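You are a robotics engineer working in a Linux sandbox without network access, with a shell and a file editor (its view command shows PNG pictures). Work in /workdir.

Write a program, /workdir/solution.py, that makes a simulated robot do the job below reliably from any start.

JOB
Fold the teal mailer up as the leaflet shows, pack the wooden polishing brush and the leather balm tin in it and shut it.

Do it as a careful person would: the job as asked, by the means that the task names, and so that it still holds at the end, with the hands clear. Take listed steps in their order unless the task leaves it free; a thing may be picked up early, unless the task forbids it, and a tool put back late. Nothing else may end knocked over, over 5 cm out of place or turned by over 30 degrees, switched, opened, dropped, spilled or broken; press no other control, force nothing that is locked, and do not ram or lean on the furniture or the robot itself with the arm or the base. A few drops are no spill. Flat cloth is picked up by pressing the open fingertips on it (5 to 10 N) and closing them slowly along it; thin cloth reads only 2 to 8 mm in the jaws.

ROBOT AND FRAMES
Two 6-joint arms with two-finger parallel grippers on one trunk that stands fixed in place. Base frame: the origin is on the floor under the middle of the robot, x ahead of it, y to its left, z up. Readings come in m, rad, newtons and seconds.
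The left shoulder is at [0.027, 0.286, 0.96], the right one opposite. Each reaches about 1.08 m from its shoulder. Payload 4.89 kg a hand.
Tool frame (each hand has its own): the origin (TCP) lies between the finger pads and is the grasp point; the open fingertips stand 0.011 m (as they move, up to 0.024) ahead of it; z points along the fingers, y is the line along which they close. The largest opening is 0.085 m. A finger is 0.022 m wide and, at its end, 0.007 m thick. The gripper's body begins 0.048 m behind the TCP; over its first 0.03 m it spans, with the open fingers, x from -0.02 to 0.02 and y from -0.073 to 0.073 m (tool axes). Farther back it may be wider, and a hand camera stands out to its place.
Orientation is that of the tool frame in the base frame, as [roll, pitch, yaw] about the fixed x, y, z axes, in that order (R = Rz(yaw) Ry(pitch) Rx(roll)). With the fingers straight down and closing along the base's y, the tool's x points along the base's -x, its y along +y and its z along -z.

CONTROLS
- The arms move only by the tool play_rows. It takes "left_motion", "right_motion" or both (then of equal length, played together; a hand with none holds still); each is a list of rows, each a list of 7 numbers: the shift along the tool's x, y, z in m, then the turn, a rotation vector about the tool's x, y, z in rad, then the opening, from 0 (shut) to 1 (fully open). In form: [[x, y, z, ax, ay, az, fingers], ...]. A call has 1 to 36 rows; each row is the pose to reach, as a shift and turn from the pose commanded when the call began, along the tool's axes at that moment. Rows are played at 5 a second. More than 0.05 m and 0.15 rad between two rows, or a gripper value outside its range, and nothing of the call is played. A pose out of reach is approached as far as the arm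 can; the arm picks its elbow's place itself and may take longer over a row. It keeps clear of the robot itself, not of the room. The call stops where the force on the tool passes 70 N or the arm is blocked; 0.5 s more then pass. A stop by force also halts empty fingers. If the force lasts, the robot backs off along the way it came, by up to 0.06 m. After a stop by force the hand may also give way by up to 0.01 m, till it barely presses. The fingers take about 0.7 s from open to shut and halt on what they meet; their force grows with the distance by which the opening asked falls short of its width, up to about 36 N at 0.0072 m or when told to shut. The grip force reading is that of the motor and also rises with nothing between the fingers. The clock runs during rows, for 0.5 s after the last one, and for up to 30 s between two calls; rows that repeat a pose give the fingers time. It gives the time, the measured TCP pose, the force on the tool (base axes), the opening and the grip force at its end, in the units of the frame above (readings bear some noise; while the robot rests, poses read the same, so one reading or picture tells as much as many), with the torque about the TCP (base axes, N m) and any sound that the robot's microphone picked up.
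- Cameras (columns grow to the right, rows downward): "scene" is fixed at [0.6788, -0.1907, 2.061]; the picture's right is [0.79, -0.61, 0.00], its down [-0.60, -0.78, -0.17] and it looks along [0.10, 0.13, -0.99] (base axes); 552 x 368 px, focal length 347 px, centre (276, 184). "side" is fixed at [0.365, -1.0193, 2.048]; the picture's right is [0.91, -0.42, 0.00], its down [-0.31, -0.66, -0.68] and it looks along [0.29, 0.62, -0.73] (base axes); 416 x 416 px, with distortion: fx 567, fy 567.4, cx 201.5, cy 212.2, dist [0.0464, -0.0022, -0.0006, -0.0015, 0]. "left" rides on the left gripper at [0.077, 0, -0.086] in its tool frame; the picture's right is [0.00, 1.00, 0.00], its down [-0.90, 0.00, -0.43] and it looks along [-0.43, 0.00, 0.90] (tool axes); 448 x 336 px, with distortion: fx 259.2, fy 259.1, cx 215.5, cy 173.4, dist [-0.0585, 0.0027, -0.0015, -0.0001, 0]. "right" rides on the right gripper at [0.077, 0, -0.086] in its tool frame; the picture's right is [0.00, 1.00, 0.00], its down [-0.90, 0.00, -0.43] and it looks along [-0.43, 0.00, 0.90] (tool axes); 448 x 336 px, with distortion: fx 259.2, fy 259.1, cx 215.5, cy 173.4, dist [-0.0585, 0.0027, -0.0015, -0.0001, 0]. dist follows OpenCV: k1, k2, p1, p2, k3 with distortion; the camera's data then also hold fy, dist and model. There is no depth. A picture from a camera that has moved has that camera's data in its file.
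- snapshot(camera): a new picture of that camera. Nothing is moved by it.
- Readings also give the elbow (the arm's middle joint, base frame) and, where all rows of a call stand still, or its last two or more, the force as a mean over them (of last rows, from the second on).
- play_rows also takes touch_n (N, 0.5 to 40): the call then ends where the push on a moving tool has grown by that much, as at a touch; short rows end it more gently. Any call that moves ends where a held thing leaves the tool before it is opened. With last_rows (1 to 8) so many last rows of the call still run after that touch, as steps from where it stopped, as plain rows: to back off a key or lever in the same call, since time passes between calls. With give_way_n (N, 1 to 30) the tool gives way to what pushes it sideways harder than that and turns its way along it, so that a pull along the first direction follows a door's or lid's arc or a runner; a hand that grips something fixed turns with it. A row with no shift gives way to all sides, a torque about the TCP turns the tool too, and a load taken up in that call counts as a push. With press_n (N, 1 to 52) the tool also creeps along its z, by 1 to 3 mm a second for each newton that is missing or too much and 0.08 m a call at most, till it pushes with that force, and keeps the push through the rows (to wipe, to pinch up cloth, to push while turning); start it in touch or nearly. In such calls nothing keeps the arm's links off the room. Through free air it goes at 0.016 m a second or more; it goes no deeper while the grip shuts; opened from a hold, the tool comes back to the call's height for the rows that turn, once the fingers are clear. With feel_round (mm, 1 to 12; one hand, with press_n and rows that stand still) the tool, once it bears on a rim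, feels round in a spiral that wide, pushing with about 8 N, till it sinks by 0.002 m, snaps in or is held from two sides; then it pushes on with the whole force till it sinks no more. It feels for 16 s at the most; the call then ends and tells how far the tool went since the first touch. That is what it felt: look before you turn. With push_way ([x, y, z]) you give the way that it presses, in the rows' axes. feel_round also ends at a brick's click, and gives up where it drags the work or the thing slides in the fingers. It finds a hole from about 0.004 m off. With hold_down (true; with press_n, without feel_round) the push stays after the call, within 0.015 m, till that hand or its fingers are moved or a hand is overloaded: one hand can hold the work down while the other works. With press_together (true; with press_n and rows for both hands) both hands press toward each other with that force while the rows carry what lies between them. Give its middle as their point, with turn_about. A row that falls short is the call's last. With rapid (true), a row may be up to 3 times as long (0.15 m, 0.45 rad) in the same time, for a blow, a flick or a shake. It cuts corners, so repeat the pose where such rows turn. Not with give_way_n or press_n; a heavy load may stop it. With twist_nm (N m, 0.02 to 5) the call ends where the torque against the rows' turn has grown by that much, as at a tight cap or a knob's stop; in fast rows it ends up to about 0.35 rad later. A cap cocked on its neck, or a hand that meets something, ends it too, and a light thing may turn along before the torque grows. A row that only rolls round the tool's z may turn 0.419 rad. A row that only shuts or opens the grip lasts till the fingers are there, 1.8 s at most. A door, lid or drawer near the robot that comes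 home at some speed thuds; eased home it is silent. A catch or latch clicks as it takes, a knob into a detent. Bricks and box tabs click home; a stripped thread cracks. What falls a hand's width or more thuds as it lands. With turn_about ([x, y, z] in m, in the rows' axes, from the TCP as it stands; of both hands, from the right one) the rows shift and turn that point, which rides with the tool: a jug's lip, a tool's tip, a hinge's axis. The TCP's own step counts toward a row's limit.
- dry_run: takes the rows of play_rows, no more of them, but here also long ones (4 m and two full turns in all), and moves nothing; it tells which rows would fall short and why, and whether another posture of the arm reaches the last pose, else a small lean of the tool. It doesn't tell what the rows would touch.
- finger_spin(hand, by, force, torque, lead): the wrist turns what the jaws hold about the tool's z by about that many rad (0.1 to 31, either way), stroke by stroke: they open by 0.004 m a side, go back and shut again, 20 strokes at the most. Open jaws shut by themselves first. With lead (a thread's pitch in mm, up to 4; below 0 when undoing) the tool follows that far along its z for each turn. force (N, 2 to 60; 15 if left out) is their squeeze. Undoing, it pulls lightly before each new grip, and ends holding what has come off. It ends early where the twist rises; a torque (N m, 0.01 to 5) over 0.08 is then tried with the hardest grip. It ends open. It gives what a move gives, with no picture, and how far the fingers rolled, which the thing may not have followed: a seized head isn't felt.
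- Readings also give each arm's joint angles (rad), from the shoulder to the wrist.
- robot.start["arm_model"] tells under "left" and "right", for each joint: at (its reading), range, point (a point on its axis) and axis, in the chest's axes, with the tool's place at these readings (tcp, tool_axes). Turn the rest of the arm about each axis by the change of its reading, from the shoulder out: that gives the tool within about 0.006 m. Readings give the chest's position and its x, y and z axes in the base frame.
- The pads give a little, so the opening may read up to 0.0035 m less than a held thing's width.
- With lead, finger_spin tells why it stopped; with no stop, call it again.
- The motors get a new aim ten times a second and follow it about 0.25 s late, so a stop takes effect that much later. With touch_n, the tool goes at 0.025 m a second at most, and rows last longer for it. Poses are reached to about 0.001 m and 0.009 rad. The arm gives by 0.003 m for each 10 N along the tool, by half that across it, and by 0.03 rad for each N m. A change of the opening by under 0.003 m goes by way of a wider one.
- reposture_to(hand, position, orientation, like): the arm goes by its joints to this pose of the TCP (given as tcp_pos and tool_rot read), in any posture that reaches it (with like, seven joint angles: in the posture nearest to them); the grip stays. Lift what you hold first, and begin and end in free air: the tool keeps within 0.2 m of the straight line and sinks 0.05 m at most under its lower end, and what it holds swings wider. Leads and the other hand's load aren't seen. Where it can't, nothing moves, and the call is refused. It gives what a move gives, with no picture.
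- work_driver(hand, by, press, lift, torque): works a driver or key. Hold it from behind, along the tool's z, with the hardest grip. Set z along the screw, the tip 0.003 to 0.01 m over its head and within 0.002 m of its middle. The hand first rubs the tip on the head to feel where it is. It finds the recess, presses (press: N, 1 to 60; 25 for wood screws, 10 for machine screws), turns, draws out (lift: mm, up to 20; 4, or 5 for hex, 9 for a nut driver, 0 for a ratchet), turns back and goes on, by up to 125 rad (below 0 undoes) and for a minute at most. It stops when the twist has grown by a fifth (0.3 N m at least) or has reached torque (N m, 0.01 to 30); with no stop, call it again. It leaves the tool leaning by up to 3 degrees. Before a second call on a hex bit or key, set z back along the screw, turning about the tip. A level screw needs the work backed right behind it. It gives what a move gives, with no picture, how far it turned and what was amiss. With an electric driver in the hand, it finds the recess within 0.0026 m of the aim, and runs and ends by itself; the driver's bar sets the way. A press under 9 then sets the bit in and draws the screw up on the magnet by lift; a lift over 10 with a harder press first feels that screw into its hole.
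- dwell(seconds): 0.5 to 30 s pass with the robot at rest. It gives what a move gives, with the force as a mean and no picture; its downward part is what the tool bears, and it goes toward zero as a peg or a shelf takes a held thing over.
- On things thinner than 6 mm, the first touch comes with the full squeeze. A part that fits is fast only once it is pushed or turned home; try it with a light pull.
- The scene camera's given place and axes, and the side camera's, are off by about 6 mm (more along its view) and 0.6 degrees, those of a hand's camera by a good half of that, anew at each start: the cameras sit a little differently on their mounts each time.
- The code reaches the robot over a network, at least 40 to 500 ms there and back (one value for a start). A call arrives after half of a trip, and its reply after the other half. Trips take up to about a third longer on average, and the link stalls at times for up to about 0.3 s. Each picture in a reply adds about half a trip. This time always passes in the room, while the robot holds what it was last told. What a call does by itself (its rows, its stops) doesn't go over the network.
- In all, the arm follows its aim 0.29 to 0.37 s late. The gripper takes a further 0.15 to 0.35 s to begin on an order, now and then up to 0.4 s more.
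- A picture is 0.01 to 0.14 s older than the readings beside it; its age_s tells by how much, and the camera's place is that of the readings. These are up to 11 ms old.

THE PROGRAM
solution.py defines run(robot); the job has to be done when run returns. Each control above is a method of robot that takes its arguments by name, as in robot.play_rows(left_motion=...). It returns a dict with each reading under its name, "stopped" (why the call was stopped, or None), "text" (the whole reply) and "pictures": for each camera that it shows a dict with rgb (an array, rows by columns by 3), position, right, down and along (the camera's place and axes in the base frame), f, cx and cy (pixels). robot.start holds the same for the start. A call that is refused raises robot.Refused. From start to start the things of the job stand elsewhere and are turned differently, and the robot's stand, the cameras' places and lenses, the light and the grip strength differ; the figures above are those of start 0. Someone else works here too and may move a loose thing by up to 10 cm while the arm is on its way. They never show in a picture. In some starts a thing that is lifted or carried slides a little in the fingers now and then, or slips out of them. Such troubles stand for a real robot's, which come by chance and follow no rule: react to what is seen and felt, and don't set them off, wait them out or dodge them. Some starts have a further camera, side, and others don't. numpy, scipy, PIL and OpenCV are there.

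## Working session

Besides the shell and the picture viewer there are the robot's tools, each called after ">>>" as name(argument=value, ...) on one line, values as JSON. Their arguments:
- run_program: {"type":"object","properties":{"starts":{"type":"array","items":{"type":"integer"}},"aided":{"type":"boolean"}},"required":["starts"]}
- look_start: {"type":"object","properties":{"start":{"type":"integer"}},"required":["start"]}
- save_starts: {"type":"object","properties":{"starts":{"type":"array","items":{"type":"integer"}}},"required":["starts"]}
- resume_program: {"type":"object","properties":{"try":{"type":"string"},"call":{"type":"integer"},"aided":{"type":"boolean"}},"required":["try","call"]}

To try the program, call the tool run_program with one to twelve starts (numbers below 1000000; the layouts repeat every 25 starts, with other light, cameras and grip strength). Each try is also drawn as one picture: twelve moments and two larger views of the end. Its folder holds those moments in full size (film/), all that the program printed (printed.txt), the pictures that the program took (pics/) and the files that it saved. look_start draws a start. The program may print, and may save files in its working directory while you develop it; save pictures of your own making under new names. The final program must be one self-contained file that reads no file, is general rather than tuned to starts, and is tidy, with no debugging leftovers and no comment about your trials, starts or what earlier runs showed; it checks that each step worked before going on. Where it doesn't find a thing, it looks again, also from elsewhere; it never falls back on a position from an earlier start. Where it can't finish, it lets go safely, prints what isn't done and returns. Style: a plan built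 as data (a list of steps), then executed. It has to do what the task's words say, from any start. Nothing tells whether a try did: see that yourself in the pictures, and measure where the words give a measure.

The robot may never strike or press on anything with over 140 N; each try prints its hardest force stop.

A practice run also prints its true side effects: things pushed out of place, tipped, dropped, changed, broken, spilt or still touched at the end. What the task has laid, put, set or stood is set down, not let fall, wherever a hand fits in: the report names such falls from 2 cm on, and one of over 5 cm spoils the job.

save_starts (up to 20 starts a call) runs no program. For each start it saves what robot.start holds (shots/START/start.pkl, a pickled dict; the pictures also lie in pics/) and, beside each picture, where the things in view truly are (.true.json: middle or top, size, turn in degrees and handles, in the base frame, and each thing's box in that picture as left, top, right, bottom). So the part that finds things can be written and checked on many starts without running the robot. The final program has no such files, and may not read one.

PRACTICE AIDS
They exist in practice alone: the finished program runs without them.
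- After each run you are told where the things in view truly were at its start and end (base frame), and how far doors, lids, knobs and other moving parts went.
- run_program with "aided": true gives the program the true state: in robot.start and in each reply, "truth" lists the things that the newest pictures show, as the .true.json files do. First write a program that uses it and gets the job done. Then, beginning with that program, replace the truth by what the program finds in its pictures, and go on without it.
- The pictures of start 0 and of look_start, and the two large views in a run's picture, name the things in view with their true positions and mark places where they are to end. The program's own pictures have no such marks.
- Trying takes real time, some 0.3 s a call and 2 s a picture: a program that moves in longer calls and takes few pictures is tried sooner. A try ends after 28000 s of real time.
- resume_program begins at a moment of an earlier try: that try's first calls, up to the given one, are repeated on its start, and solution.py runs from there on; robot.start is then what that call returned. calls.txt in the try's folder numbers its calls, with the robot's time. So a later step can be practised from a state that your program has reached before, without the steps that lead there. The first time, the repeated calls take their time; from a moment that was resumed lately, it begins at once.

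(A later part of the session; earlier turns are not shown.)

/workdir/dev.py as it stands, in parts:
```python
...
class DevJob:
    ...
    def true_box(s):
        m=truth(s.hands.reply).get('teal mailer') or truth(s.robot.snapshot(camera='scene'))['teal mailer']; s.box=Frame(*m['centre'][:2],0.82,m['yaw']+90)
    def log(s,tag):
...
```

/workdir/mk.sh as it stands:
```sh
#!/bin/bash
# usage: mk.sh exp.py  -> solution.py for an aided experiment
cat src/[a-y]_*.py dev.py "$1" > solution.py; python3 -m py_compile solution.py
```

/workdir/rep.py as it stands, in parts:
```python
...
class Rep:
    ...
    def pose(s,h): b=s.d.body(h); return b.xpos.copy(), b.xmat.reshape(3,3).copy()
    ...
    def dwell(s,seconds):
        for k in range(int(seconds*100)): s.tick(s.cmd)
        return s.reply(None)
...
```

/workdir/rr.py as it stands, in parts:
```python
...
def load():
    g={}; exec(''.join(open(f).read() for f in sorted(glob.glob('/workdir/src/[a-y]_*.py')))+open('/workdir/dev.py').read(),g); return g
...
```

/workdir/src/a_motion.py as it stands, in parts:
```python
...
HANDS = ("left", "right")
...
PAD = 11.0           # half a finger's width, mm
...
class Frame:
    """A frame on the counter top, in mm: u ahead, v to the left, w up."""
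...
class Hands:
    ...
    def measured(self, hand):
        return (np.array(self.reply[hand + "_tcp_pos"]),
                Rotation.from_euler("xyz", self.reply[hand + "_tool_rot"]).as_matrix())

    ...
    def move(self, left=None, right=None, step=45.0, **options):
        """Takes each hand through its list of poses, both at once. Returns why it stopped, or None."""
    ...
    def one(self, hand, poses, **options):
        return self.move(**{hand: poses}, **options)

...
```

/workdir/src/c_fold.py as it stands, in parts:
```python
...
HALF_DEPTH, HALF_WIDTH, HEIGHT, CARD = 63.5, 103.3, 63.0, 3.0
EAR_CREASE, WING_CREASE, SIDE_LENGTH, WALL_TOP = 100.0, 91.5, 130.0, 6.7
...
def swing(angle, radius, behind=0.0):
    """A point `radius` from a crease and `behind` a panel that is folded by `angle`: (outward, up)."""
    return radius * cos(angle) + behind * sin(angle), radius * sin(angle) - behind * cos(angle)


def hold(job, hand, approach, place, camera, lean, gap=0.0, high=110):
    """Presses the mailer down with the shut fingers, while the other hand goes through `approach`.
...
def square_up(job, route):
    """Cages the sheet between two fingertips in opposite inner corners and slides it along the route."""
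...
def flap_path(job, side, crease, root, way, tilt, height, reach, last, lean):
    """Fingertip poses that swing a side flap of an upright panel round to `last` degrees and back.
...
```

>>> resume_program(try="014_start0", call=33, aided=true)

```text
start 0: the program ran to its end; ended at 149 s after 23 calls; force stops 0; side effects: care box right inner is still touched; picture: runs/015_start0/film.png
truly, at the start (base frame, m): teal mailer middle [0.723, -0.018, 0.821], turned -75.0 degrees; wooden polishing brush middle [0.771, -0.364, 0.834], turned -119.0 degrees; teal mailer inside top [0.726, -0.017, 0.823], turned -75.0 degrees; leather balm tin middle [0.752, 0.274, 0.832], turned -93.0 degrees; teal mailer left front ear middle [0.599, 0.083, 0.821], turned to -0.0 degrees (shut 90.0, open 0.0); teal mailer left inner wall middle [0.671, 0.179, 0.821], turned to 0.0 degrees (shut 90.0, open 0.0); teal mailer left wall top middle [0.68, 0.146, 0.821], turned to 0.0 degrees (shut 90.0, open 0.0); teal mailer left outer wall middle [0.688, 0.113, 0.821], turned to 0.0 degrees (shut 90.0, open 0.0); teal mailer front wall middle [0.63, -0.042, 0.821], turned to 0.0 degrees (shut 90.0, open 0.0); teal mailer left back ear middle [0.781, 0.13, 0.821], turned to 0.0 degrees (shut 90.0, open 0.0); teal mailer back wall middle [0.815, 0.006, 0.821], turned to -0.0 degrees (shut 90.0, open 0.0); yellow polishing cloth middle [0.741, -0.625, 0.842]; teal mailer left lid wing middle [0.878, 0.142, 0.821], turned to 0.0 degrees (shut 90.0, open 0.0)
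truly, at the end (base frame, m): teal mailer middle [0.63, -0.044, 0.821], turned -97.0 degrees; wooden polishing brush middle [0.771, -0.364, 0.834], turned -119.0 degrees; teal mailer inside top [0.634, -0.045, 0.823], turned -97.0 degrees; leather balm tin middle [0.752, 0.274, 0.832], turned -93.0 degrees; teal mailer right inner wall middle [0.617, -0.157, 0.909], turned to 56.6 degrees (shut 90.0, open 0.0); teal mailer right wall top middle [0.614, -0.175, 0.882], turned to 8.7 degrees (shut 90.0, open 0.0); teal mailer left back ear middle [0.695, 0.054, 0.861], turned to 78.7 degrees (shut 90.0, open 0.0); teal mailer left front ear middle [0.589, 0.065, 0.861], turned to 81.6 degrees (shut 90.0, open 0.0); teal mailer back wall middle [0.708, -0.054, 0.849], turned to 61.7 degrees (shut 90.0, open 0.0); teal mailer right front ear middle [0.565, -0.141, 0.862], turned to 82.9 degrees (shut 90.0, open 0.0); teal mailer front wall middle [0.552, -0.035, 0.849], turned to 62.2 degrees (shut 90.0, open 0.0); teal mailer left outer wall middle [0.646, 0.09, 0.822], turned to 0.3 degrees (shut 90.0, open 0.0); teal mailer right outer wall middle [0.616, -0.161, 0.85], turned to 64.0 degrees (shut 90.0, open 0.0); teal mailer right back ear middle [0.671, -0.157, 0.861], turned to 75.3 degrees (shut 90.0, open 0.0); teal mailer left wall top middle [0.65, 0.124, 0.822], turned to 0.1 degrees (shut 90.0, open 0.0); teal mailer right lid wing middle [0.739, -0.174, 0.933], turned to 0.0 degrees (shut 90.0, open 0.0)
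truly, parts that move: teal mailer left front ear turns from 90 (shut) to 0 (open) degrees: -0 at the start, -0 to 155 on the way, 81.6 at the end; teal mailer left inner wall turns from 90 (shut) to 0 (open) degrees: 0 at the start, -0.1 to 0 on the way, -0.1 at the end; teal mailer left wall top turns from 90 (shut) to 0 (open) degrees: 0 at the start, -0.2 to 0.1 on the way, 0.1 at the end; teal mailer left outer wall turns from 90 (shut) to 0 (open) degrees: 0 at the start, 0 to 0.5 on the way, 0.3 at the end; teal mailer front wall turns from 90 (shut) to 0 (open) degrees: 0 at the start, -1.8 to 127.6 on the way, 62.2 at the end; teal mailer left back ear turns from 90 (shut) to 0 (open) degrees: 0 at the start, -6 to 150.9 on the way, 78.7 at the end; teal mailer back wall turns from 90 (shut) to 0 (open) degrees: -0 at the start, -1.3 to 138.3 on the way, 61.7 at the end; teal mailer left lid wing turns from 90 (shut) to 0 (open) degrees: 0 at the start, 0 to 38.8 on the way, 17.7 at the end
a t=98 ([0, 0, 1], 0, 0) F=59 B=60 lfe=82 rfe=83 lbe=79 rbe=75 lw=18 L [0, 0, 0] R [0, 0, 0] w 0 0 
b t=100 ([0, 0, 1], 0, 0) F=59 B=60 lfe=82 rfe=83 lbe=79 rbe=75 lw=18 L [0, 0, 0] R [0, 0, 0] w 0 0 
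c t=104 ([0, 0, 1], 0, 0) lfe=82 rfe=83 lbe=79 rbe=75 lw=18 L [-1, -1, 0] R [0, 0, -1] l[-1, -3, 0] r[2, -1, 1] w 0 0 
d t=106 ([0, 0, 1], 0, 0) lfe=82 rfe=83 lbe=79 rbe=75 lw=18 L [0, 0, 0] R [0, 0, 0] l[-1, -3, 0] r[2, -1, 1] w 0 0 
held t=109 ([0, 0, 1], 0, 0) F=59 B=60 lfe=82 rfe=83 lbe=79 rbe=75 L [-7, 5, 25] R [0, 0, 0] l[-2, -1, 13] r[1, -3, 4] w 0 0 
80 t=112 ([4, 0, 1], 2, 0) F=59 B=60 lfe=82 rfe=86 lbe=79 rbe=86 ro=83 rt=4 ri=3 L [0, 2, 24] R [-1, -1, 1] l[0, -2, 13] r[3, 0, 3] w 0 52 
bent t=115 ([5, -1, 1], 3, 0) F=59 B=60 lfe=82 rfe=108 lbe=79 rbe=108 ro=99 rt=9 ri=7 L [0, 0, 22] R [1, -2, 1] l[0, -2, 13] r[1, -2, 2] w 0 52 
flat! t=116 ([5, -1, 1], 3, 0) F=58 B=58 lfe=82 rfe=111 lbe=79 rbe=111 ro=100 rt=19 ri=43 L [0, 0, 24] R [0, 1, 6] l[0, -2, 13] r[1, 0, 7] w 0 55 
down! t=121 ([5, -1, 1], 3, 0) F=59 B=59 lfe=82 rfe=107 lbe=79 rbe=107 ro=97 rt=12 ri=68 L [1, 0, 23] R [4, 8, 15] l[0, -2, 13] r[3, 3, 10] w 0 59 
pinch 42 t=125 ([5, -1, 1], 3, 0) F=60 B=60 lfe=82 rfe=105 lbe=79 rbe=105 ro=95 rt=9 ri=75 L [1, 0, 23] R [3, 3, 19] l[0, -3, 13] r[3, 1, 12] w 0 56 
pinch 33 t=127 ([5, -1, 1], 3, 0) F=60 B=60 lfe=82 rfe=102 lbe=79 rbe=102 ro=92 rt=9 ri=79 L [1, 0, 23] R [3, 7, 20] l[0, -3, 13] r[4, 3, 13] w 0 56 
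pinch 24 t=130 ([5, -1, 2], 3, 0) F=61 B=61 lfe=82 rfe=98 lbe=79 rbe=98 ro=88 rt=7 ri=85 L [2, 0, 4] R [6, 7, 26] l[0, -3, 14] r[4, 4, 13] w 0 54 
pinch 14 t=132 ([4, -6, 2], 3, 0) F=62 B=62 lfe=82 rfe=97 lbe=79 rbe=98 ro=88 rt=6 ri=88 L [-1, -2, 3] R [6, 12, 25] l[0, -3, 14] r[3, 5, 11] w 0 54 
shut t=138 ([3, -7, 2], 3, 0) F=62 B=62 lfe=82 rfe=97 lbe=79 rbe=97 ro=88 rt=5 ri=90 L [-1, -1, 3] R [5, 8, 25] l[0, -3, 14] r[2, 4, 10] w 0 54 
rel t=147 ([2, -2, 1], 1, 0) F=62 B=62 lfe=82 rfe=83 lbe=79 rbe=75 ro=64 rt=9 ri=57 L [0, -1, 0] R [0, 0, 0] l[0, -2, 14] r[1, 1, -2] w 0 34 
side! t=147 ([2, -2, 1], 1, 0) F=62 B=62 lfe=82 rfe=83 lbe=79 rbe=75 ro=64 rt=9 ri=57 L [0, -1, 0] R [0, 0, 0] l[0, -2, 14] r[1, 1, -2] w 0 34
```

```bash
cd /workdir && cat > e2.py <<'E'
def run(robot):
    j=DevJob(robot); H=j.hands
    H.move(right=[j.box.pose((-80,-200,130),180,(-10,20),side=1)],left=[j.box.pose((0,140,130),90,(0,15))]); H.aim={h:(*H.measured(h),H.aim[h][2]) for h in HANDS}
    hold(j,'left',None,(6,40,3),90,(0,15))
    entry, stroke = flap_path(j, -1, EAR_CREASE, (HALF_DEPTH, CARD / 2), -1, 60, 18, 47, 158, 31)
    H.one('right',entry+stroke[:9]); j.log('in'); H.reply=robot.dwell(seconds=25); j.log('dwelt')
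    H.one('right',stroke[9:]); j.log('out'); H.reply=robot.dwell(seconds=3); j.log('later')
E
./mk.sh e2.py
```

```text
(no output)
```

>>> resume_program(try="014_start0", call=33, aided=true)

```text
start 0: the program ran to its end; ended at 142 s after 6 calls; force stops 0; side effects: care box is still touched; picture: runs/016_start0/film.png
truly, at the start (base frame, m): teal mailer middle [0.723, -0.018, 0.821], turned -75.0 degrees; wooden polishing brush middle [0.771, -0.364, 0.834], turned -119.0 degrees; teal mailer inside top [0.726, -0.017, 0.823], turned -75.0 degrees; leather balm tin middle [0.752, 0.274, 0.832], turned -93.0 degrees; teal mailer left front ear middle [0.599, 0.083, 0.821], turned to -0.0 degrees (shut 90.0, open 0.0); teal mailer left inner wall middle [0.671, 0.179, 0.821], turned to 0.0 degrees (shut 90.0, open 0.0); teal mailer left wall top middle [0.68, 0.146, 0.821], turned to 0.0 degrees (shut 90.0, open 0.0); teal mailer left outer wall middle [0.688, 0.113, 0.821], turned to 0.0 degrees (shut 90.0, open 0.0); teal mailer front wall middle [0.63, -0.042, 0.821], turned to 0.0 degrees (shut 90.0, open 0.0); teal mailer left back ear middle [0.781, 0.13, 0.821], turned to 0.0 degrees (shut 90.0, open 0.0); teal mailer back wall middle [0.815, 0.006, 0.821], turned to -0.0 degrees (shut 90.0, open 0.0); yellow polishing cloth middle [0.741, -0.625, 0.842]; teal mailer left lid wing middle [0.878, 0.142, 0.821], turned to 0.0 degrees (shut 90.0, open 0.0)
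truly, at the end (base frame, m): teal mailer middle [0.629, -0.043, 0.821], turned -98.0 degrees; wooden polishing brush middle [0.771, -0.364, 0.834], turned -119.0 degrees; teal mailer inside top [0.633, -0.043, 0.823], turned -98.0 degrees; leather balm tin middle [0.752, 0.274, 0.832], turned -93.0 degrees; teal mailer left back ear middle [0.698, 0.054, 0.862], turned to 79.0 degrees (shut 90.0, open 0.0); teal mailer right front ear middle [0.561, -0.132, 0.862], turned to 94.2 degrees (shut 90.0, open 0.0); teal mailer left front ear middle [0.588, 0.068, 0.862], turned to 81.9 degrees (shut 90.0, open 0.0); teal mailer back wall middle [0.708, -0.054, 0.849], turned to 60.4 degrees (shut 90.0, open 0.0); teal mailer right wall top middle [0.606, -0.211, 0.822], turned to -0.0 degrees (shut 90.0, open 0.0); teal mailer left outer wall middle [0.648, 0.091, 0.822], turned to 0.2 degrees (shut 90.0, open 0.0); teal mailer right outer wall middle [0.611, -0.177, 0.822], turned to 0.0 degrees (shut 90.0, open 0.0); teal mailer front wall middle [0.55, -0.032, 0.848], turned to 58.5 degrees (shut 90.0, open 0.0); teal mailer right inner wall middle [0.601, -0.245, 0.822], turned to -0.0 degrees (shut 90.0, open 0.0); teal mailer right back ear middle [0.669, -0.157, 0.861], turned to 74.7 degrees (shut 90.0, open 0.0); teal mailer left wall top middle [0.652, 0.125, 0.822], turned to -0.2 degrees (shut 90.0, open 0.0); teal mailer lid middle [0.754, -0.06, 0.931], turned to 0.5 degrees (shut 90.0, open 0.0)
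truly, parts that move: teal mailer left front ear turns from 90 (shut) to 0 (open) degrees: -0 at the start, -0 to 81.9 on the way, 81.9 at the end; teal mailer left inner wall turns from 90 (shut) to 0 (open) degrees: 0 at the start, -0.1 to 0 on the way, -0.1 at the end; teal mailer left wall top turns from 90 (shut) to 0 (open) degrees: 0 at the start, -0.2 to 0 on the way, -0.2 at the end; teal mailer left outer wall turns from 90 (shut) to 0 (open) degrees: 0 at the start, 0 to 0.2 on the way, 0.2 at the end; teal mailer front wall turns from 90 (shut) to 0 (open) degrees: 0 at the start, 0 to 59.4 on the way, 58.5 at the end; teal mailer left back ear turns from 90 (shut) to 0 (open) degrees: 0 at the start, 0 to 79 on the way, 79 at the end; teal mailer back wall turns from 90 (shut) to 0 (open) degrees: -0 at the start, -0 to 60.4 on the way, 60.4 at the end; teal mailer left lid wing turns from 90 (shut) to 0 (open) degrees: 0 at the start, 0 to 17.7 on the way, 17.7 at the end
in t=109 ([0, 0, 1], 0, 0) F=59 B=60 lfe=82 rfe=157 lbe=79 rbe=75 L [-9, 6, 33] R [0, -1, 0] l[0, 1, 13] r[-2, 3, 1] w 0 0 
dwelt t=135 ([1, -1, 1], 0, 0) F=58 B=60 lfe=82 rfe=157 lbe=79 rbe=75 L [-7, 5, 33] R [0, 0, 0] l[1, 0, 13] r[-2, 3, 1] w 0 0 
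out t=137 ([1, -1, 1], 0, 0) F=58 B=60 lfe=82 rfe=94 lbe=79 rbe=75 L [-6, 5, 32] R [0, 0, -1] l[1, 0, 13] r[-2, 0, 2] w 0 0 
later t=141 ([1, -1, 1], 0, 0) F=58 B=60 lfe=82 rfe=94 lbe=79 rbe=75 L [-6, 5, 33] R [0, 0, 0] l[1, 0, 13] r[-2, 0, 1] w 0 0
```

```bash
cd /workdir && python3 - <<'E'
import json,glob
for n in range(25):
    for f in glob.glob(f'shots/{n}/pics/*scene.true.json'):
        d=json.load(open(f)); d=d if isinstance(d,list) else d.get('things',d)
        T={t['name']:t for t in d}
        print(n,T['teal mailer']['centre'][:2],round(T['teal mailer']['yaw']+90),end=' | ')
E
cat > e2.py <<'E'
def run(robot):
    j=DevJob(robot); H=j.hands; y=j.box.yaw; mode='rep' if y>10 else 'dwell' if abs(y)<1.5 else 'hard'; print(mode)
    square_up(j,[Frame(0.66,-0.035,.82,0)]); j.true_box(); box=j.box
    H.move(right=[j.box.pose((-140,0,110),180,(-45,0))], left=[j.box.pose((0,200,130),180,(0,15))]); H.aim={h:(*H.measured(h),H.aim[h][2]) for h in HANDS}
    def at(out, up): return box.pose((-HALF_DEPTH - out, 28, up), 180, (-45, 0), 0, (-PAD, 0), side=-1)
    hold(j, "left", [at(100, 60), at(90, -25)], (26, 25, CARD), 180, (0, 20))
    arc=lambda *A:[at(*swing(a,46,1.5)) for a in A]
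    H.one("right", [at(45, -25)] + [at(*swing(a, 46, b)) for a, b in ((0, 18), (20, 10), (40, 3))]+arc(60,80,100,115,128,136,136)); j.log('in')
    H.one('right',arc(110,85,55)); j.log('out')
    for k in {'rep':(0,)*8,'dwell':(2,4,8,16,30),'hard':(142,148,154,160)}[mode]:
        a=k if mode=='hard' else 136
        H.one('right',arc(85,110,128,a,a))
        if mode=='dwell': H.reply=robot.dwell(seconds=k)
        j.log(f'in {k}')
        H.one('right',arc(110,85,55)); j.log('out')
E
./mk.sh e2.py
```

```text
0 [0.723, -0.018] 15 | 1 [0.76, -0.09] -13 | 2 [0.729, -0.076] 23 | 3 [0.746, -0.016] -28 | 4 [0.751, 0.0] -19 | 5 [0.735, 0.01] 36 | 6 [0.759, 0.015] 1 | 7 [0.747, -0.087] 1 | 8 [0.751, 0.015] -36 | 9 [0.73, -0.089] 1 | 10 [0.715, -0.022] -13 | 11 [0.743, -0.029] -15 | 12 [0.763, -0.035] 32 | 13 [0.714, -0.06] -8 | 14 [0.735, -0.012] 28 | 15 [0.743, -0.028] 15 | 16 [0.755, 0.004] -33 | 17 [0.736, -0.068] -18 | 18 [0.763, -0.023] -25 | 19 [0.736, -0.041] -34 | 20 [0.708, -0.025] -6 | 21 [0.736, -0.09] 10 | 22 [0.758, -0.075] -23 | 23 [0.689, -0.041] 2 | 24 [0.751, 0.011] 25 | 
```

>>> run_program(starts=[0,9,20], aided=true)

```text
start 0: the program ran to its end; ended at 57 s after 24 calls; force stops 0; side effects: care box is still touched; picture: runs/017_start0/film.png
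truly, at the start (base frame, m): teal mailer middle [0.723, -0.018, 0.821], turned -75.0 degrees; wooden polishing brush middle [0.771, -0.364, 0.834], turned -119.0 degrees; teal mailer inside top [0.726, -0.017, 0.823], turned -75.0 degrees; leather balm tin middle [0.752, 0.274, 0.832], turned -93.0 degrees; teal mailer left front ear middle [0.599, 0.083, 0.821], turned to -0.0 degrees (shut 90.0, open 0.0); teal mailer left inner wall middle [0.671, 0.179, 0.821], turned to 0.0 degrees (shut 90.0, open 0.0); teal mailer left wall top middle [0.68, 0.146, 0.821], turned to 0.0 degrees (shut 90.0, open 0.0); teal mailer left outer wall middle [0.688, 0.113, 0.821], turned to 0.0 degrees (shut 90.0, open 0.0); teal mailer front wall middle [0.63, -0.042, 0.821], turned to 0.0 degrees (shut 90.0, open 0.0); teal mailer left back ear middle [0.781, 0.13, 0.821], turned to 0.0 degrees (shut 90.0, open 0.0); teal mailer back wall middle [0.815, 0.006, 0.821], turned to -0.0 degrees (shut 90.0, open 0.0); yellow polishing cloth middle [0.741, -0.625, 0.842]; teal mailer left lid wing middle [0.878, 0.142, 0.821], turned to 0.0 degrees (shut 90.0, open 0.0)
truly, at the end (base frame, m): teal mailer middle [0.665, -0.037, 0.821], turned -91.0 degrees; wooden polishing brush middle [0.771, -0.364, 0.834], turned -119.0 degrees; teal mailer inside top [0.669, -0.037, 0.823], turned -91.0 degrees; leather balm tin middle [0.752, 0.274, 0.832], turned -93.0 degrees; teal mailer front wall middle [0.596, -0.035, 0.852], turned to 80.1 degrees (shut 90.0, open 0.0); teal mailer back wall middle [0.761, -0.038, 0.821], turned to 0.0 degrees (shut 90.0, open 0.0); teal mailer left outer wall middle [0.668, 0.098, 0.821], turned to 0.0 degrees (shut 90.0, open 0.0); teal mailer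 right front ear middle [0.593, -0.164, 0.851], turned to -1.2 degrees (shut 90.0, open 0.0); teal mailer left back ear middle [0.762, 0.09, 0.822], turned to 0.0 degrees (shut 90.0, open 0.0); teal mailer left front ear middle [0.598, 0.093, 0.851], turned to -1.2 degrees (shut 90.0, open 0.0); teal mailer left wall top middle [0.669, 0.133, 0.822], turned to -0.0 degrees (shut 90.0, open 0.0); teal mailer right outer wall middle [0.663, -0.172, 0.821], turned to 0.0 degrees (shut 90.0, open 0.0); teal mailer lid middle [0.855, -0.04, 0.822], turned to -0.0 degrees (shut 90.0, open 0.0); teal mailer right back ear middle [0.757, -0.167, 0.822], turned to 0.0 degrees (shut 90.0, open 0.0); teal mailer left inner wall middle [0.669, 0.167, 0.822], turned to -0.0 degrees (shut 90.0, open 0.0); teal mailer left lid wing middle [0.858, 0.075, 0.822], turned to 0.0 degrees (shut 90.0, open 0.0)
truly, parts that move: teal mailer left front ear turns from 90 (shut) to 0 (open) degrees: -0 at the start, -3.5 to 0.1 on the way, -1.2 at the end; teal mailer left inner wall turns from 90 (shut) to 0 (open) degrees: 0 at the start, 0 to 0 on the way, -0 at the end; teal mailer left wall top turns from 90 (shut) to 0 (open) degrees: 0 at the start, 0 to 0 on the way, -0 at the end; teal mailer left outer wall turns from 90 (shut) to 0 (open) degrees: 0 at the start, 0 to 0 on the way, 0 at the end; teal mailer front wall turns from 90 (shut) to 0 (open) degrees: 0 at the start, -0.1 to 136.3 on the way, 80.1 at the end; teal mailer left back ear turns from 90 (shut) to 0 (open) degrees: 0 at the start, 0 to 0 on the way, 0 at the end; teal mailer back wall turns from 90 (shut) to 0 (open) degrees: -0 at the start, -0 to -0 on the way, 0 at the end; teal mailer left lid wing turns from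 90 (shut) to 0 (open) degrees: 0 at the start, 0 to 0 on the way, 0 at the end
rep
caged t=7 ([0, 0, 1], 0, 0)  L [0, 0, 0] R [0, -1, 0] l[0, 2, 0] w 0 0 
slid t=10 ([5, -1, 2], -1, 0)  L [0, -1, 0] R [0, 0, 0] w 0 0 
in t=22 ([0, 0, 1], 0, 0) F=135 L [-1, 7, 24] R [-6, -2, 4] l[0, 0, 11] r[0, 3, 3] w 0 0 
out t=23 ([0, 0, 1], 0, 0) F=70 L [0, 7, 25] R [0, 0, 0] l[0, 0, 11] r[1, 2, -2] w 0 0 
in 0 t=26 ([0, 0, 1], 0, 0) F=136 lfe=-2 rfe=-2 L [0, 6, 25] R [-7, 1, 3] l[0, 0, 11] r[-2, 3, 0] w 0 0 
out t=27 ([0, 0, 1], 0, 0) F=74 L [0, 6, 24] R [0, 2, 0] l[0, 0, 11] r[2, 2, -1] w 0 0 
in 0 t=30 ([0, 0, 1], 0, 0) F=135 lfe=-2 rfe=-2 L [0, 6, 24] R [-8, -1, 4] l[0, 0, 11] r[-2, 3, 0] w 0 0 
out t=32 ([0, 0, 1], 0, 0) F=77 L [0, 6, 24] R [0, 1, 0] l[0, 0, 11] r[0, 1, -2] w 0 0 
in 0 t=34 ([0, 0, 1], 0, 0) F=135 lfe=-2 rfe=-2 L [1, 5, 23] R [-8, -1, 3] l[0, 0, 11] r[-2, 2, 0] w 0 0 
out t=36 ([0, 0, 1], 0, 0) F=78 L [0, 6, 24] R [0, 0, 0] l[0, 0, 11] r[0, 2, -3] w 0 0 
in 0 t=38 ([0, 0, 1], 0, 0) F=136 lfe=-3 rfe=-3 L [0, 4, 24] R [-11, -2, 5] l[0, 0, 11] r[-2, 2, -1] w 0 0 
out t=40 ([0, 0, 1], 0, 0) F=79 L [1, 5, 24] R [0, -2, 0] l[0, 0, 11] r[1, 1, -2] w 0 0 
in 0 t=42 ([0, 0, 1], 0, 0) F=135 lfe=-2 rfe=-2 L [1, 5, 24] R [-7, 2, 4] l[0, 0, 11] w 0 0 
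out t=44 ([0, -1, 1], 0, 0) F=80 L [0, 5, 24] R [0, -1, 0] l[0, 0, 11] r[0, -1, -2] w 0 0 
in 0 t=46 ([0, -1, 1], 0, 0) F=135 lfe=-2 rfe=-2 L [1, 5, 24] R [-6, 0, 2] l[0, 0, 11] w 0 0 
out t=48 ([0, -1, 1], 0, 0) F=80 L [0, 5, 25] R [0, 0, -1] l[0, 0, 11] r[2, 1, -2] w 0 0 
in 0 t=50 ([0, -1, 1], 0, 0) F=136 lfe=-2 rfe=-2 L [0, 5, 24] R [-8, -1, 4] l[0, 0, 11] r[-1, 2, 1] w 0 0 
out t=52 ([0, -1, 1], 0, 0) F=80 L [1, 5, 23] R [0, 0, 0] l[0, 0, 11] w 0 0 
in 0 t=54 ([0, -1, 1], 0, 0) F=136 lfe=-2 rfe=-2 L [1, 4, 25] R [-8, 0, 2] l[0, -1, 11] r[-2, 2, 0] w 0 0 
out t=56 ([0, -1, 1], 0, 0) F=80 L [2, 5, 25] R [-1, 0, 0] l[0, -1, 11] r[1, 2, 0] w 0 0

start 9: the program ran to its end; ended at 99 s after 23 calls; force stops 0; side effects: care box is still touched; picture: runs/017_start9/film.png
truly, at the start (base frame, m): teal mailer middle [0.73, -0.089, 0.821], turned -89.0 degrees; wooden polishing brush middle [0.785, -0.373, 0.834], turned -78.0 degrees; teal mailer inside top [0.734, -0.089, 0.823], turned -89.0 degrees; leather balm tin middle [0.757, 0.315, 0.832], turned -65.0 degrees; teal mailer right front ear middle [0.638, -0.22, 0.821], turned to -0.0 degrees (shut 90.0, open 0.0); teal mailer front wall middle [0.635, -0.091, 0.821], turned to 0.0 degrees (shut 90.0, open 0.0); teal mailer left inner wall middle [0.726, 0.115, 0.821], turned to 0.0 degrees (shut 90.0, open 0.0); teal mailer left front ear middle [0.633, 0.037, 0.821], turned to -0.0 degrees (shut 90.0, open 0.0); teal mailer left wall top middle [0.726, 0.081, 0.821], turned to 0.0 degrees (shut 90.0, open 0.0); teal mailer right wall top middle [0.733, -0.259, 0.821], turned to 0.0 degrees (shut 90.0, open 0.0); teal mailer right outer wall middle [0.733, -0.224, 0.821],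 turned to 0.0 degrees (shut 90.0, open 0.0); teal mailer right inner wall middle [0.734, -0.293, 0.821], turned to 0.0 degrees (shut 90.0, open 0.0); teal mailer left outer wall middle [0.727, 0.046, 0.821], turned to 0.0 degrees (shut 90.0, open 0.0); teal mailer left back ear middle [0.821, 0.041, 0.821], turned to 0.0 degrees (shut 90.0, open 0.0); teal mailer right back ear middle [0.827, -0.216, 0.821], turned to 0.0 degrees (shut 90.0, open 0.0); teal mailer back wall middle [0.825, -0.087, 0.821], turned to -0.0 degrees (shut 90.0, open 0.0)
truly, at the end (base frame, m): teal mailer middle [0.667, -0.037, 0.821], turned -90.0 degrees; wooden polishing brush middle [0.785, -0.373, 0.834], turned -78.0 degrees; teal mailer inside top [0.671, -0.037, 0.823], turned -90.0 degrees; leather balm tin middle [0.757, 0.315, 0.832], turned -65.0 degrees; teal mailer front wall middle [0.596, -0.036, 0.852], turned to 78.3 degrees (shut 90.0, open 0.0); teal mailer back wall middle [0.762, -0.038, 0.821], turned to 0.0 degrees (shut 90.0, open 0.0); teal mailer left outer wall middle [0.668, 0.098, 0.821], turned to 0.0 degrees (shut 90.0, open 0.0); teal mailer right front ear middle [0.595, -0.165, 0.851], turned to -0.0 degrees (shut 90.0, open 0.0); teal mailer left back ear middle [0.762, 0.091, 0.822], turned to 0.0 degrees (shut 90.0, open 0.0); teal mailer left front ear middle [0.598, 0.092, 0.851], turned to 0.1 degrees (shut 90.0, open 0.0); teal mailer left wall top middle [0.668, 0.133, 0.822], turned to -0.0 degrees (shut 90.0, open 0.0); teal mailer right outer wall middle [0.666, -0.172, 0.822], turned to 0.0 degrees (shut 90.0, open 0.0); teal mailer lid middle [0.856, -0.038, 0.822], turned to -0.0 degrees (shut 90.0, open 0.0); teal mailer left inner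 wall middle [0.668, 0.167, 0.822], turned to -0.0 degrees (shut 90.0, open 0.0); teal mailer right back ear middle [0.76, -0.166, 0.822], turned to 0.2 degrees (shut 90.0, open 0.0); teal mailer left lid wing middle [0.858, 0.077, 0.822], turned to 0.0 degrees (shut 90.0, open 0.0)
truly, parts that move: teal mailer right front ear turns from 90 (shut) to 0 (open) degrees: -0 at the start, -0 to -0 on the way, -0 at the end; teal mailer front wall turns from 90 (shut) to 0 (open) degrees: 0 at the start, 0 to 133.1 on the way, 78.3 at the end; teal mailer left inner wall turns from 90 (shut) to 0 (open) degrees: 0 at the start, 0 to 0 on the way, -0 at the end; teal mailer left front ear turns from 90 (shut) to 0 (open) degrees: -0 at the start, -0 to 0.2 on the way, 0.1 at the end; teal mailer left wall top turns from 90 (shut) to 0 (open) degrees: 0 at the start, 0 to 0 on the way, -0 at the end; teal mailer right wall top turns from 90 (shut) to 0 (open) degrees: 0 at the start, 0 to 0 on the way, 0 at the end; teal mailer right outer wall turns from 90 (shut) to 0 (open) degrees: 0 at the start, 0 to 0.1 on the way, 0 at the end; teal mailer right inner wall turns from 90 (shut) to 0 (open) degrees: 0 at the start, 0 to 0 on the way, 0 at the end
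dwell
caged t=5 ([0, 0, 1], 0, 0)  L [0, 0, 0] R [0, -1, 0] w 0 0 
slid t=8 ([5, 0, 2], -2, 0)  L [-1, 2, -1] R [1, -2, 1] w 0 0 
in t=18 ([2, -1, 1], 0, 0) F=130 L [1, 3, 22] R [-4, 0, 2] l[0, 0, 11] r[-1, 1, 5] w 0 0 
out t=19 ([2, -1, 1], 0, 0) F=66 L [0, 2, 22] R [0, 0, 1] l[0, 0, 11] w 0 0 
in 2 t=24 ([2, -1, 1], 0, 0) F=133 L [1, 2, 21] R [-4, 1, 1] l[0, 0, 11] r[0, 0, 2] w 0 0 
out t=25 ([2, -2, 1], 0, 0) F=75 L [0, 2, 22] R [0, 0, 0] l[0, 0, 11] r[-1, 0, 2] w 0 0 
in 4 t=32 ([2, -2, 1], 0, 0) F=133 L [1, 2, 21] R [-3, 1, 1] l[0, 0, 11] r[0, -1, 2] w 0 0 
out t=33 ([2, -2, 1], 0, 0) F=78 L [2, 2, 21] R [0, 0, 0] l[0, 0, 11] w 0 0 
in 8 t=44 ([3, -2, 1], 0, 0) F=132 L [1, 2, 21] R [-3, 1, 1] l[0, 0, 11] r[-1, 0, 2] w 0 0 
out t=45 ([3, -2, 1], 0, 0) F=78 L [1, 2, 20] R [0, 0, -1] l[0, 0, 11] r[0, 0, 2] w 0 0 
in 16 t=64 ([3, -2, 1], 1, 0) F=132 L [1, 2, 21] R [-3, -1, 1] l[0, 0, 11] r[0, -1, 3] w 0 0 
out t=65 ([3, -2, 1], 1, 0) F=78 L [2, 2, 22] R [0, 0, 0] l[0, 0, 11] r[1, -1, 4] w 0 0 
in 30 t=98 ([3, -2, 1], 1, 0) F=131 L [1, 1, 21] R [-2, 0, 3] l[0, 0, 11] r[-1, -1, 3] w 0 0 
out t=99 ([3, -2, 1], 1, 0) F=78 L [1, 2, 21] R [0, 0, -1] l[0, 0, 11] w 0 0

start 20: the program ran to its end; ended at 36 s after 16 calls; force stops 1, the hardest at 70 N; side effects: care box is still touched; picture: runs/017_start20/film.png
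truly, at the start (base frame, m): teal mailer middle [0.708, -0.025, 0.821], turned -96.0 degrees; wooden polishing brush middle [0.809, -0.349, 0.834], turned -66.0 degrees; teal mailer inside top [0.712, -0.025, 0.823], turned -96.0 degrees; leather balm tin middle [0.761, 0.29, 0.832], turned -116.0 degrees; teal mailer left front ear middle [0.627, 0.112, 0.821], turned to -0.0 degrees (shut 90.0, open 0.0); teal mailer left inner wall middle [0.728, 0.178, 0.821], turned to 0.0 degrees (shut 90.0, open 0.0); teal mailer left wall top middle [0.724, 0.144, 0.821], turned to 0.0 degrees (shut 90.0, open 0.0); teal mailer left outer wall middle [0.721, 0.109, 0.821], turned to 0.0 degrees (shut 90.0, open 0.0); teal mailer front wall middle [0.613, -0.016, 0.821], turned to 0.0 degrees (shut 90.0, open 0.0); teal mailer left back ear middle [0.814, 0.094, 0.821], turned to 0.0 degrees (shut 90.0, open 0.0); yellow polishing cloth middle [0.741, -0.625, 0.842]
truly, at the end (base frame, m): teal mailer middle [0.672, -0.04, 0.821], turned -87.0 degrees; wooden polishing brush middle [0.809, -0.349, 0.834], turned -66.0 degrees; teal mailer inside top [0.676, -0.04, 0.823], turned -87.0 degrees; leather balm tin middle [0.761, 0.29, 0.832], turned -116.0 degrees; teal mailer front wall middle [0.602, -0.044, 0.852], turned to 79.5 degrees (shut 90.0, open 0.0); teal mailer back wall middle [0.768, -0.035, 0.821], turned to 0.0 degrees (shut 90.0, open 0.0); teal mailer left outer wall middle [0.665, 0.095, 0.822], turned to 0.1 degrees (shut 90.0, open 0.0); teal mailer right front ear middle [0.608, -0.172, 0.851], turned to -2.8 degrees (shut 90.0, open 0.0); teal mailer left back ear middle [0.759, 0.093, 0.822], turned to 0.7 degrees (shut 90.0, open 0.0); teal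 mailer left front ear middle [0.594, 0.084, 0.851], turned to -2.8 degrees (shut 90.0, open 0.0); teal mailer left wall top middle [0.663, 0.129, 0.822], turned to -0.1 degrees (shut 90.0, open 0.0); teal mailer lid middle [0.861, -0.03, 0.822], turned to 0.0 degrees (shut 90.0, open 0.0); teal mailer right outer wall middle [0.679, -0.175, 0.822], turned to 0.0 degrees (shut 90.0, open 0.0); teal mailer left inner wall middle [0.661, 0.164, 0.822], turned to -0.1 degrees (shut 90.0, open 0.0); teal mailer right back ear middle [0.773, -0.164, 0.822], turned to 0.3 degrees (shut 90.0, open 0.0); teal mailer left lid wing middle [0.856, 0.085, 0.822], turned to 0.0 degrees (shut 90.0, open 0.0)
truly, parts that move: teal mailer left front ear turns from 90 (shut) to 0 (open) degrees: -0 at the start, -15.1 to -0 on the way, -2.8 at the end; teal mailer left inner wall turns from 90 (shut) to 0 (open) degrees: 0 at the start, -0.1 to 0 on the way, -0.1 at the end; teal mailer left wall top turns from 90 (shut) to 0 (open) degrees: 0 at the start, -0.1 to 0 on the way, -0.1 at the end; teal mailer left outer wall turns from 90 (shut) to 0 (open) degrees: 0 at the start, 0 to 0.5 on the way, 0.1 at the end; teal mailer front wall turns from 90 (shut) to 0 (open) degrees: 0 at the start, -1.3 to 142.5 on the way, 79.5 at the end; teal mailer left back ear turns from 90 (shut) to 0 (open) degrees: 0 at the start, 0 to 0.7 on the way, 0.7 at the end; teal mailer right front ear turns from 90 (shut) to 0 (open) degrees: -0 at the start, -15.1 to 0.1 on the way, -2.8 at the end; teal mailer right wall top turns from 90 (shut) to 0 (open) degrees: 0 at the start, -0.1 to 0 on the way, -0.1 at the end
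hard
caged t=6 ([0, 0, 1], 0, 0)  L [1, 0, 2] R [0, 0, 1] w 0 0 
slid t=8 ([6, -1, 2], 2, 0)  L [0, 1, 0] R [1, -1, 3] r[0, 0, 2] w 0 0 
in t=19 ([1, -1, 1], 1, 0) F=130 L [-2, 4, 24] R [-2, 0, 4] l[4, 1, 11] r[-3, 1, 4] w 0 0 
out t=21 ([1, -1, 1], 1, 0) F=67 L [-3, 4, 24] R [0, 0, -1] l[4, 1, 11] r[-2, 0, -1] w 0 0 
in 142 t=23 ([1, -1, 1], 1, 0) F=136 lfe=-2 rfe=-2 L [-1, 4, 24] R [-8, -2, 7] l[4, 1, 11] r[-5, 0, 3] w 0 0 
out t=25 ([1, -1, 1], 1, 0) F=72 L [-1, 4, 23] R [1, 1, 0] l[4, 1, 11] r[-3, 1, 0] w 0 0 
in 148 t=27 ([2, -1, 1], 1, 0) F=139 lfe=-8 rfe=-8 L [-1, 2, 24] R [-13, -2, 15] l[4, 1, 11] r[-6, 0, 5] w 0 0 
out t=28 ([2, -1, 1], 1, 0) F=76 L [0, 4, 22] R [0, -1, 0] l[4, 1, 11] w 0 0 
in 154 t=30 ([4, -1, 1], 1, 0) F=142 lfe=-13 rfe=-13 L [2, 3, 21] R [-15, -2, 20] l[4, 1, 11] r[-6, 1, 9] w 0 0 
out t=32 ([4, -1, 1], 1, 0) F=79 lfe=-2 rfe=-2 L [0, 3, 23] R [0, 0, -1] l[4, 1, 11] r[-2, 0, -1] w 0 0 
in 160 t=34 ([7, -1, 1], 1, 0) F=134 lfe=-3 rfe=-3 L [-2, -1, 3] R [0, 0, 3] l[5, 2, 12] w 0 0 stopped in row 5 (left hand): the force on the tool passed i
out t=36 ([8, -1, 1], 1, 0) F=80 lfe=-3 rfe=-3 L [0, 0, 3] R [0, 0, 0] l[5, 1, 12] w 0 0
```

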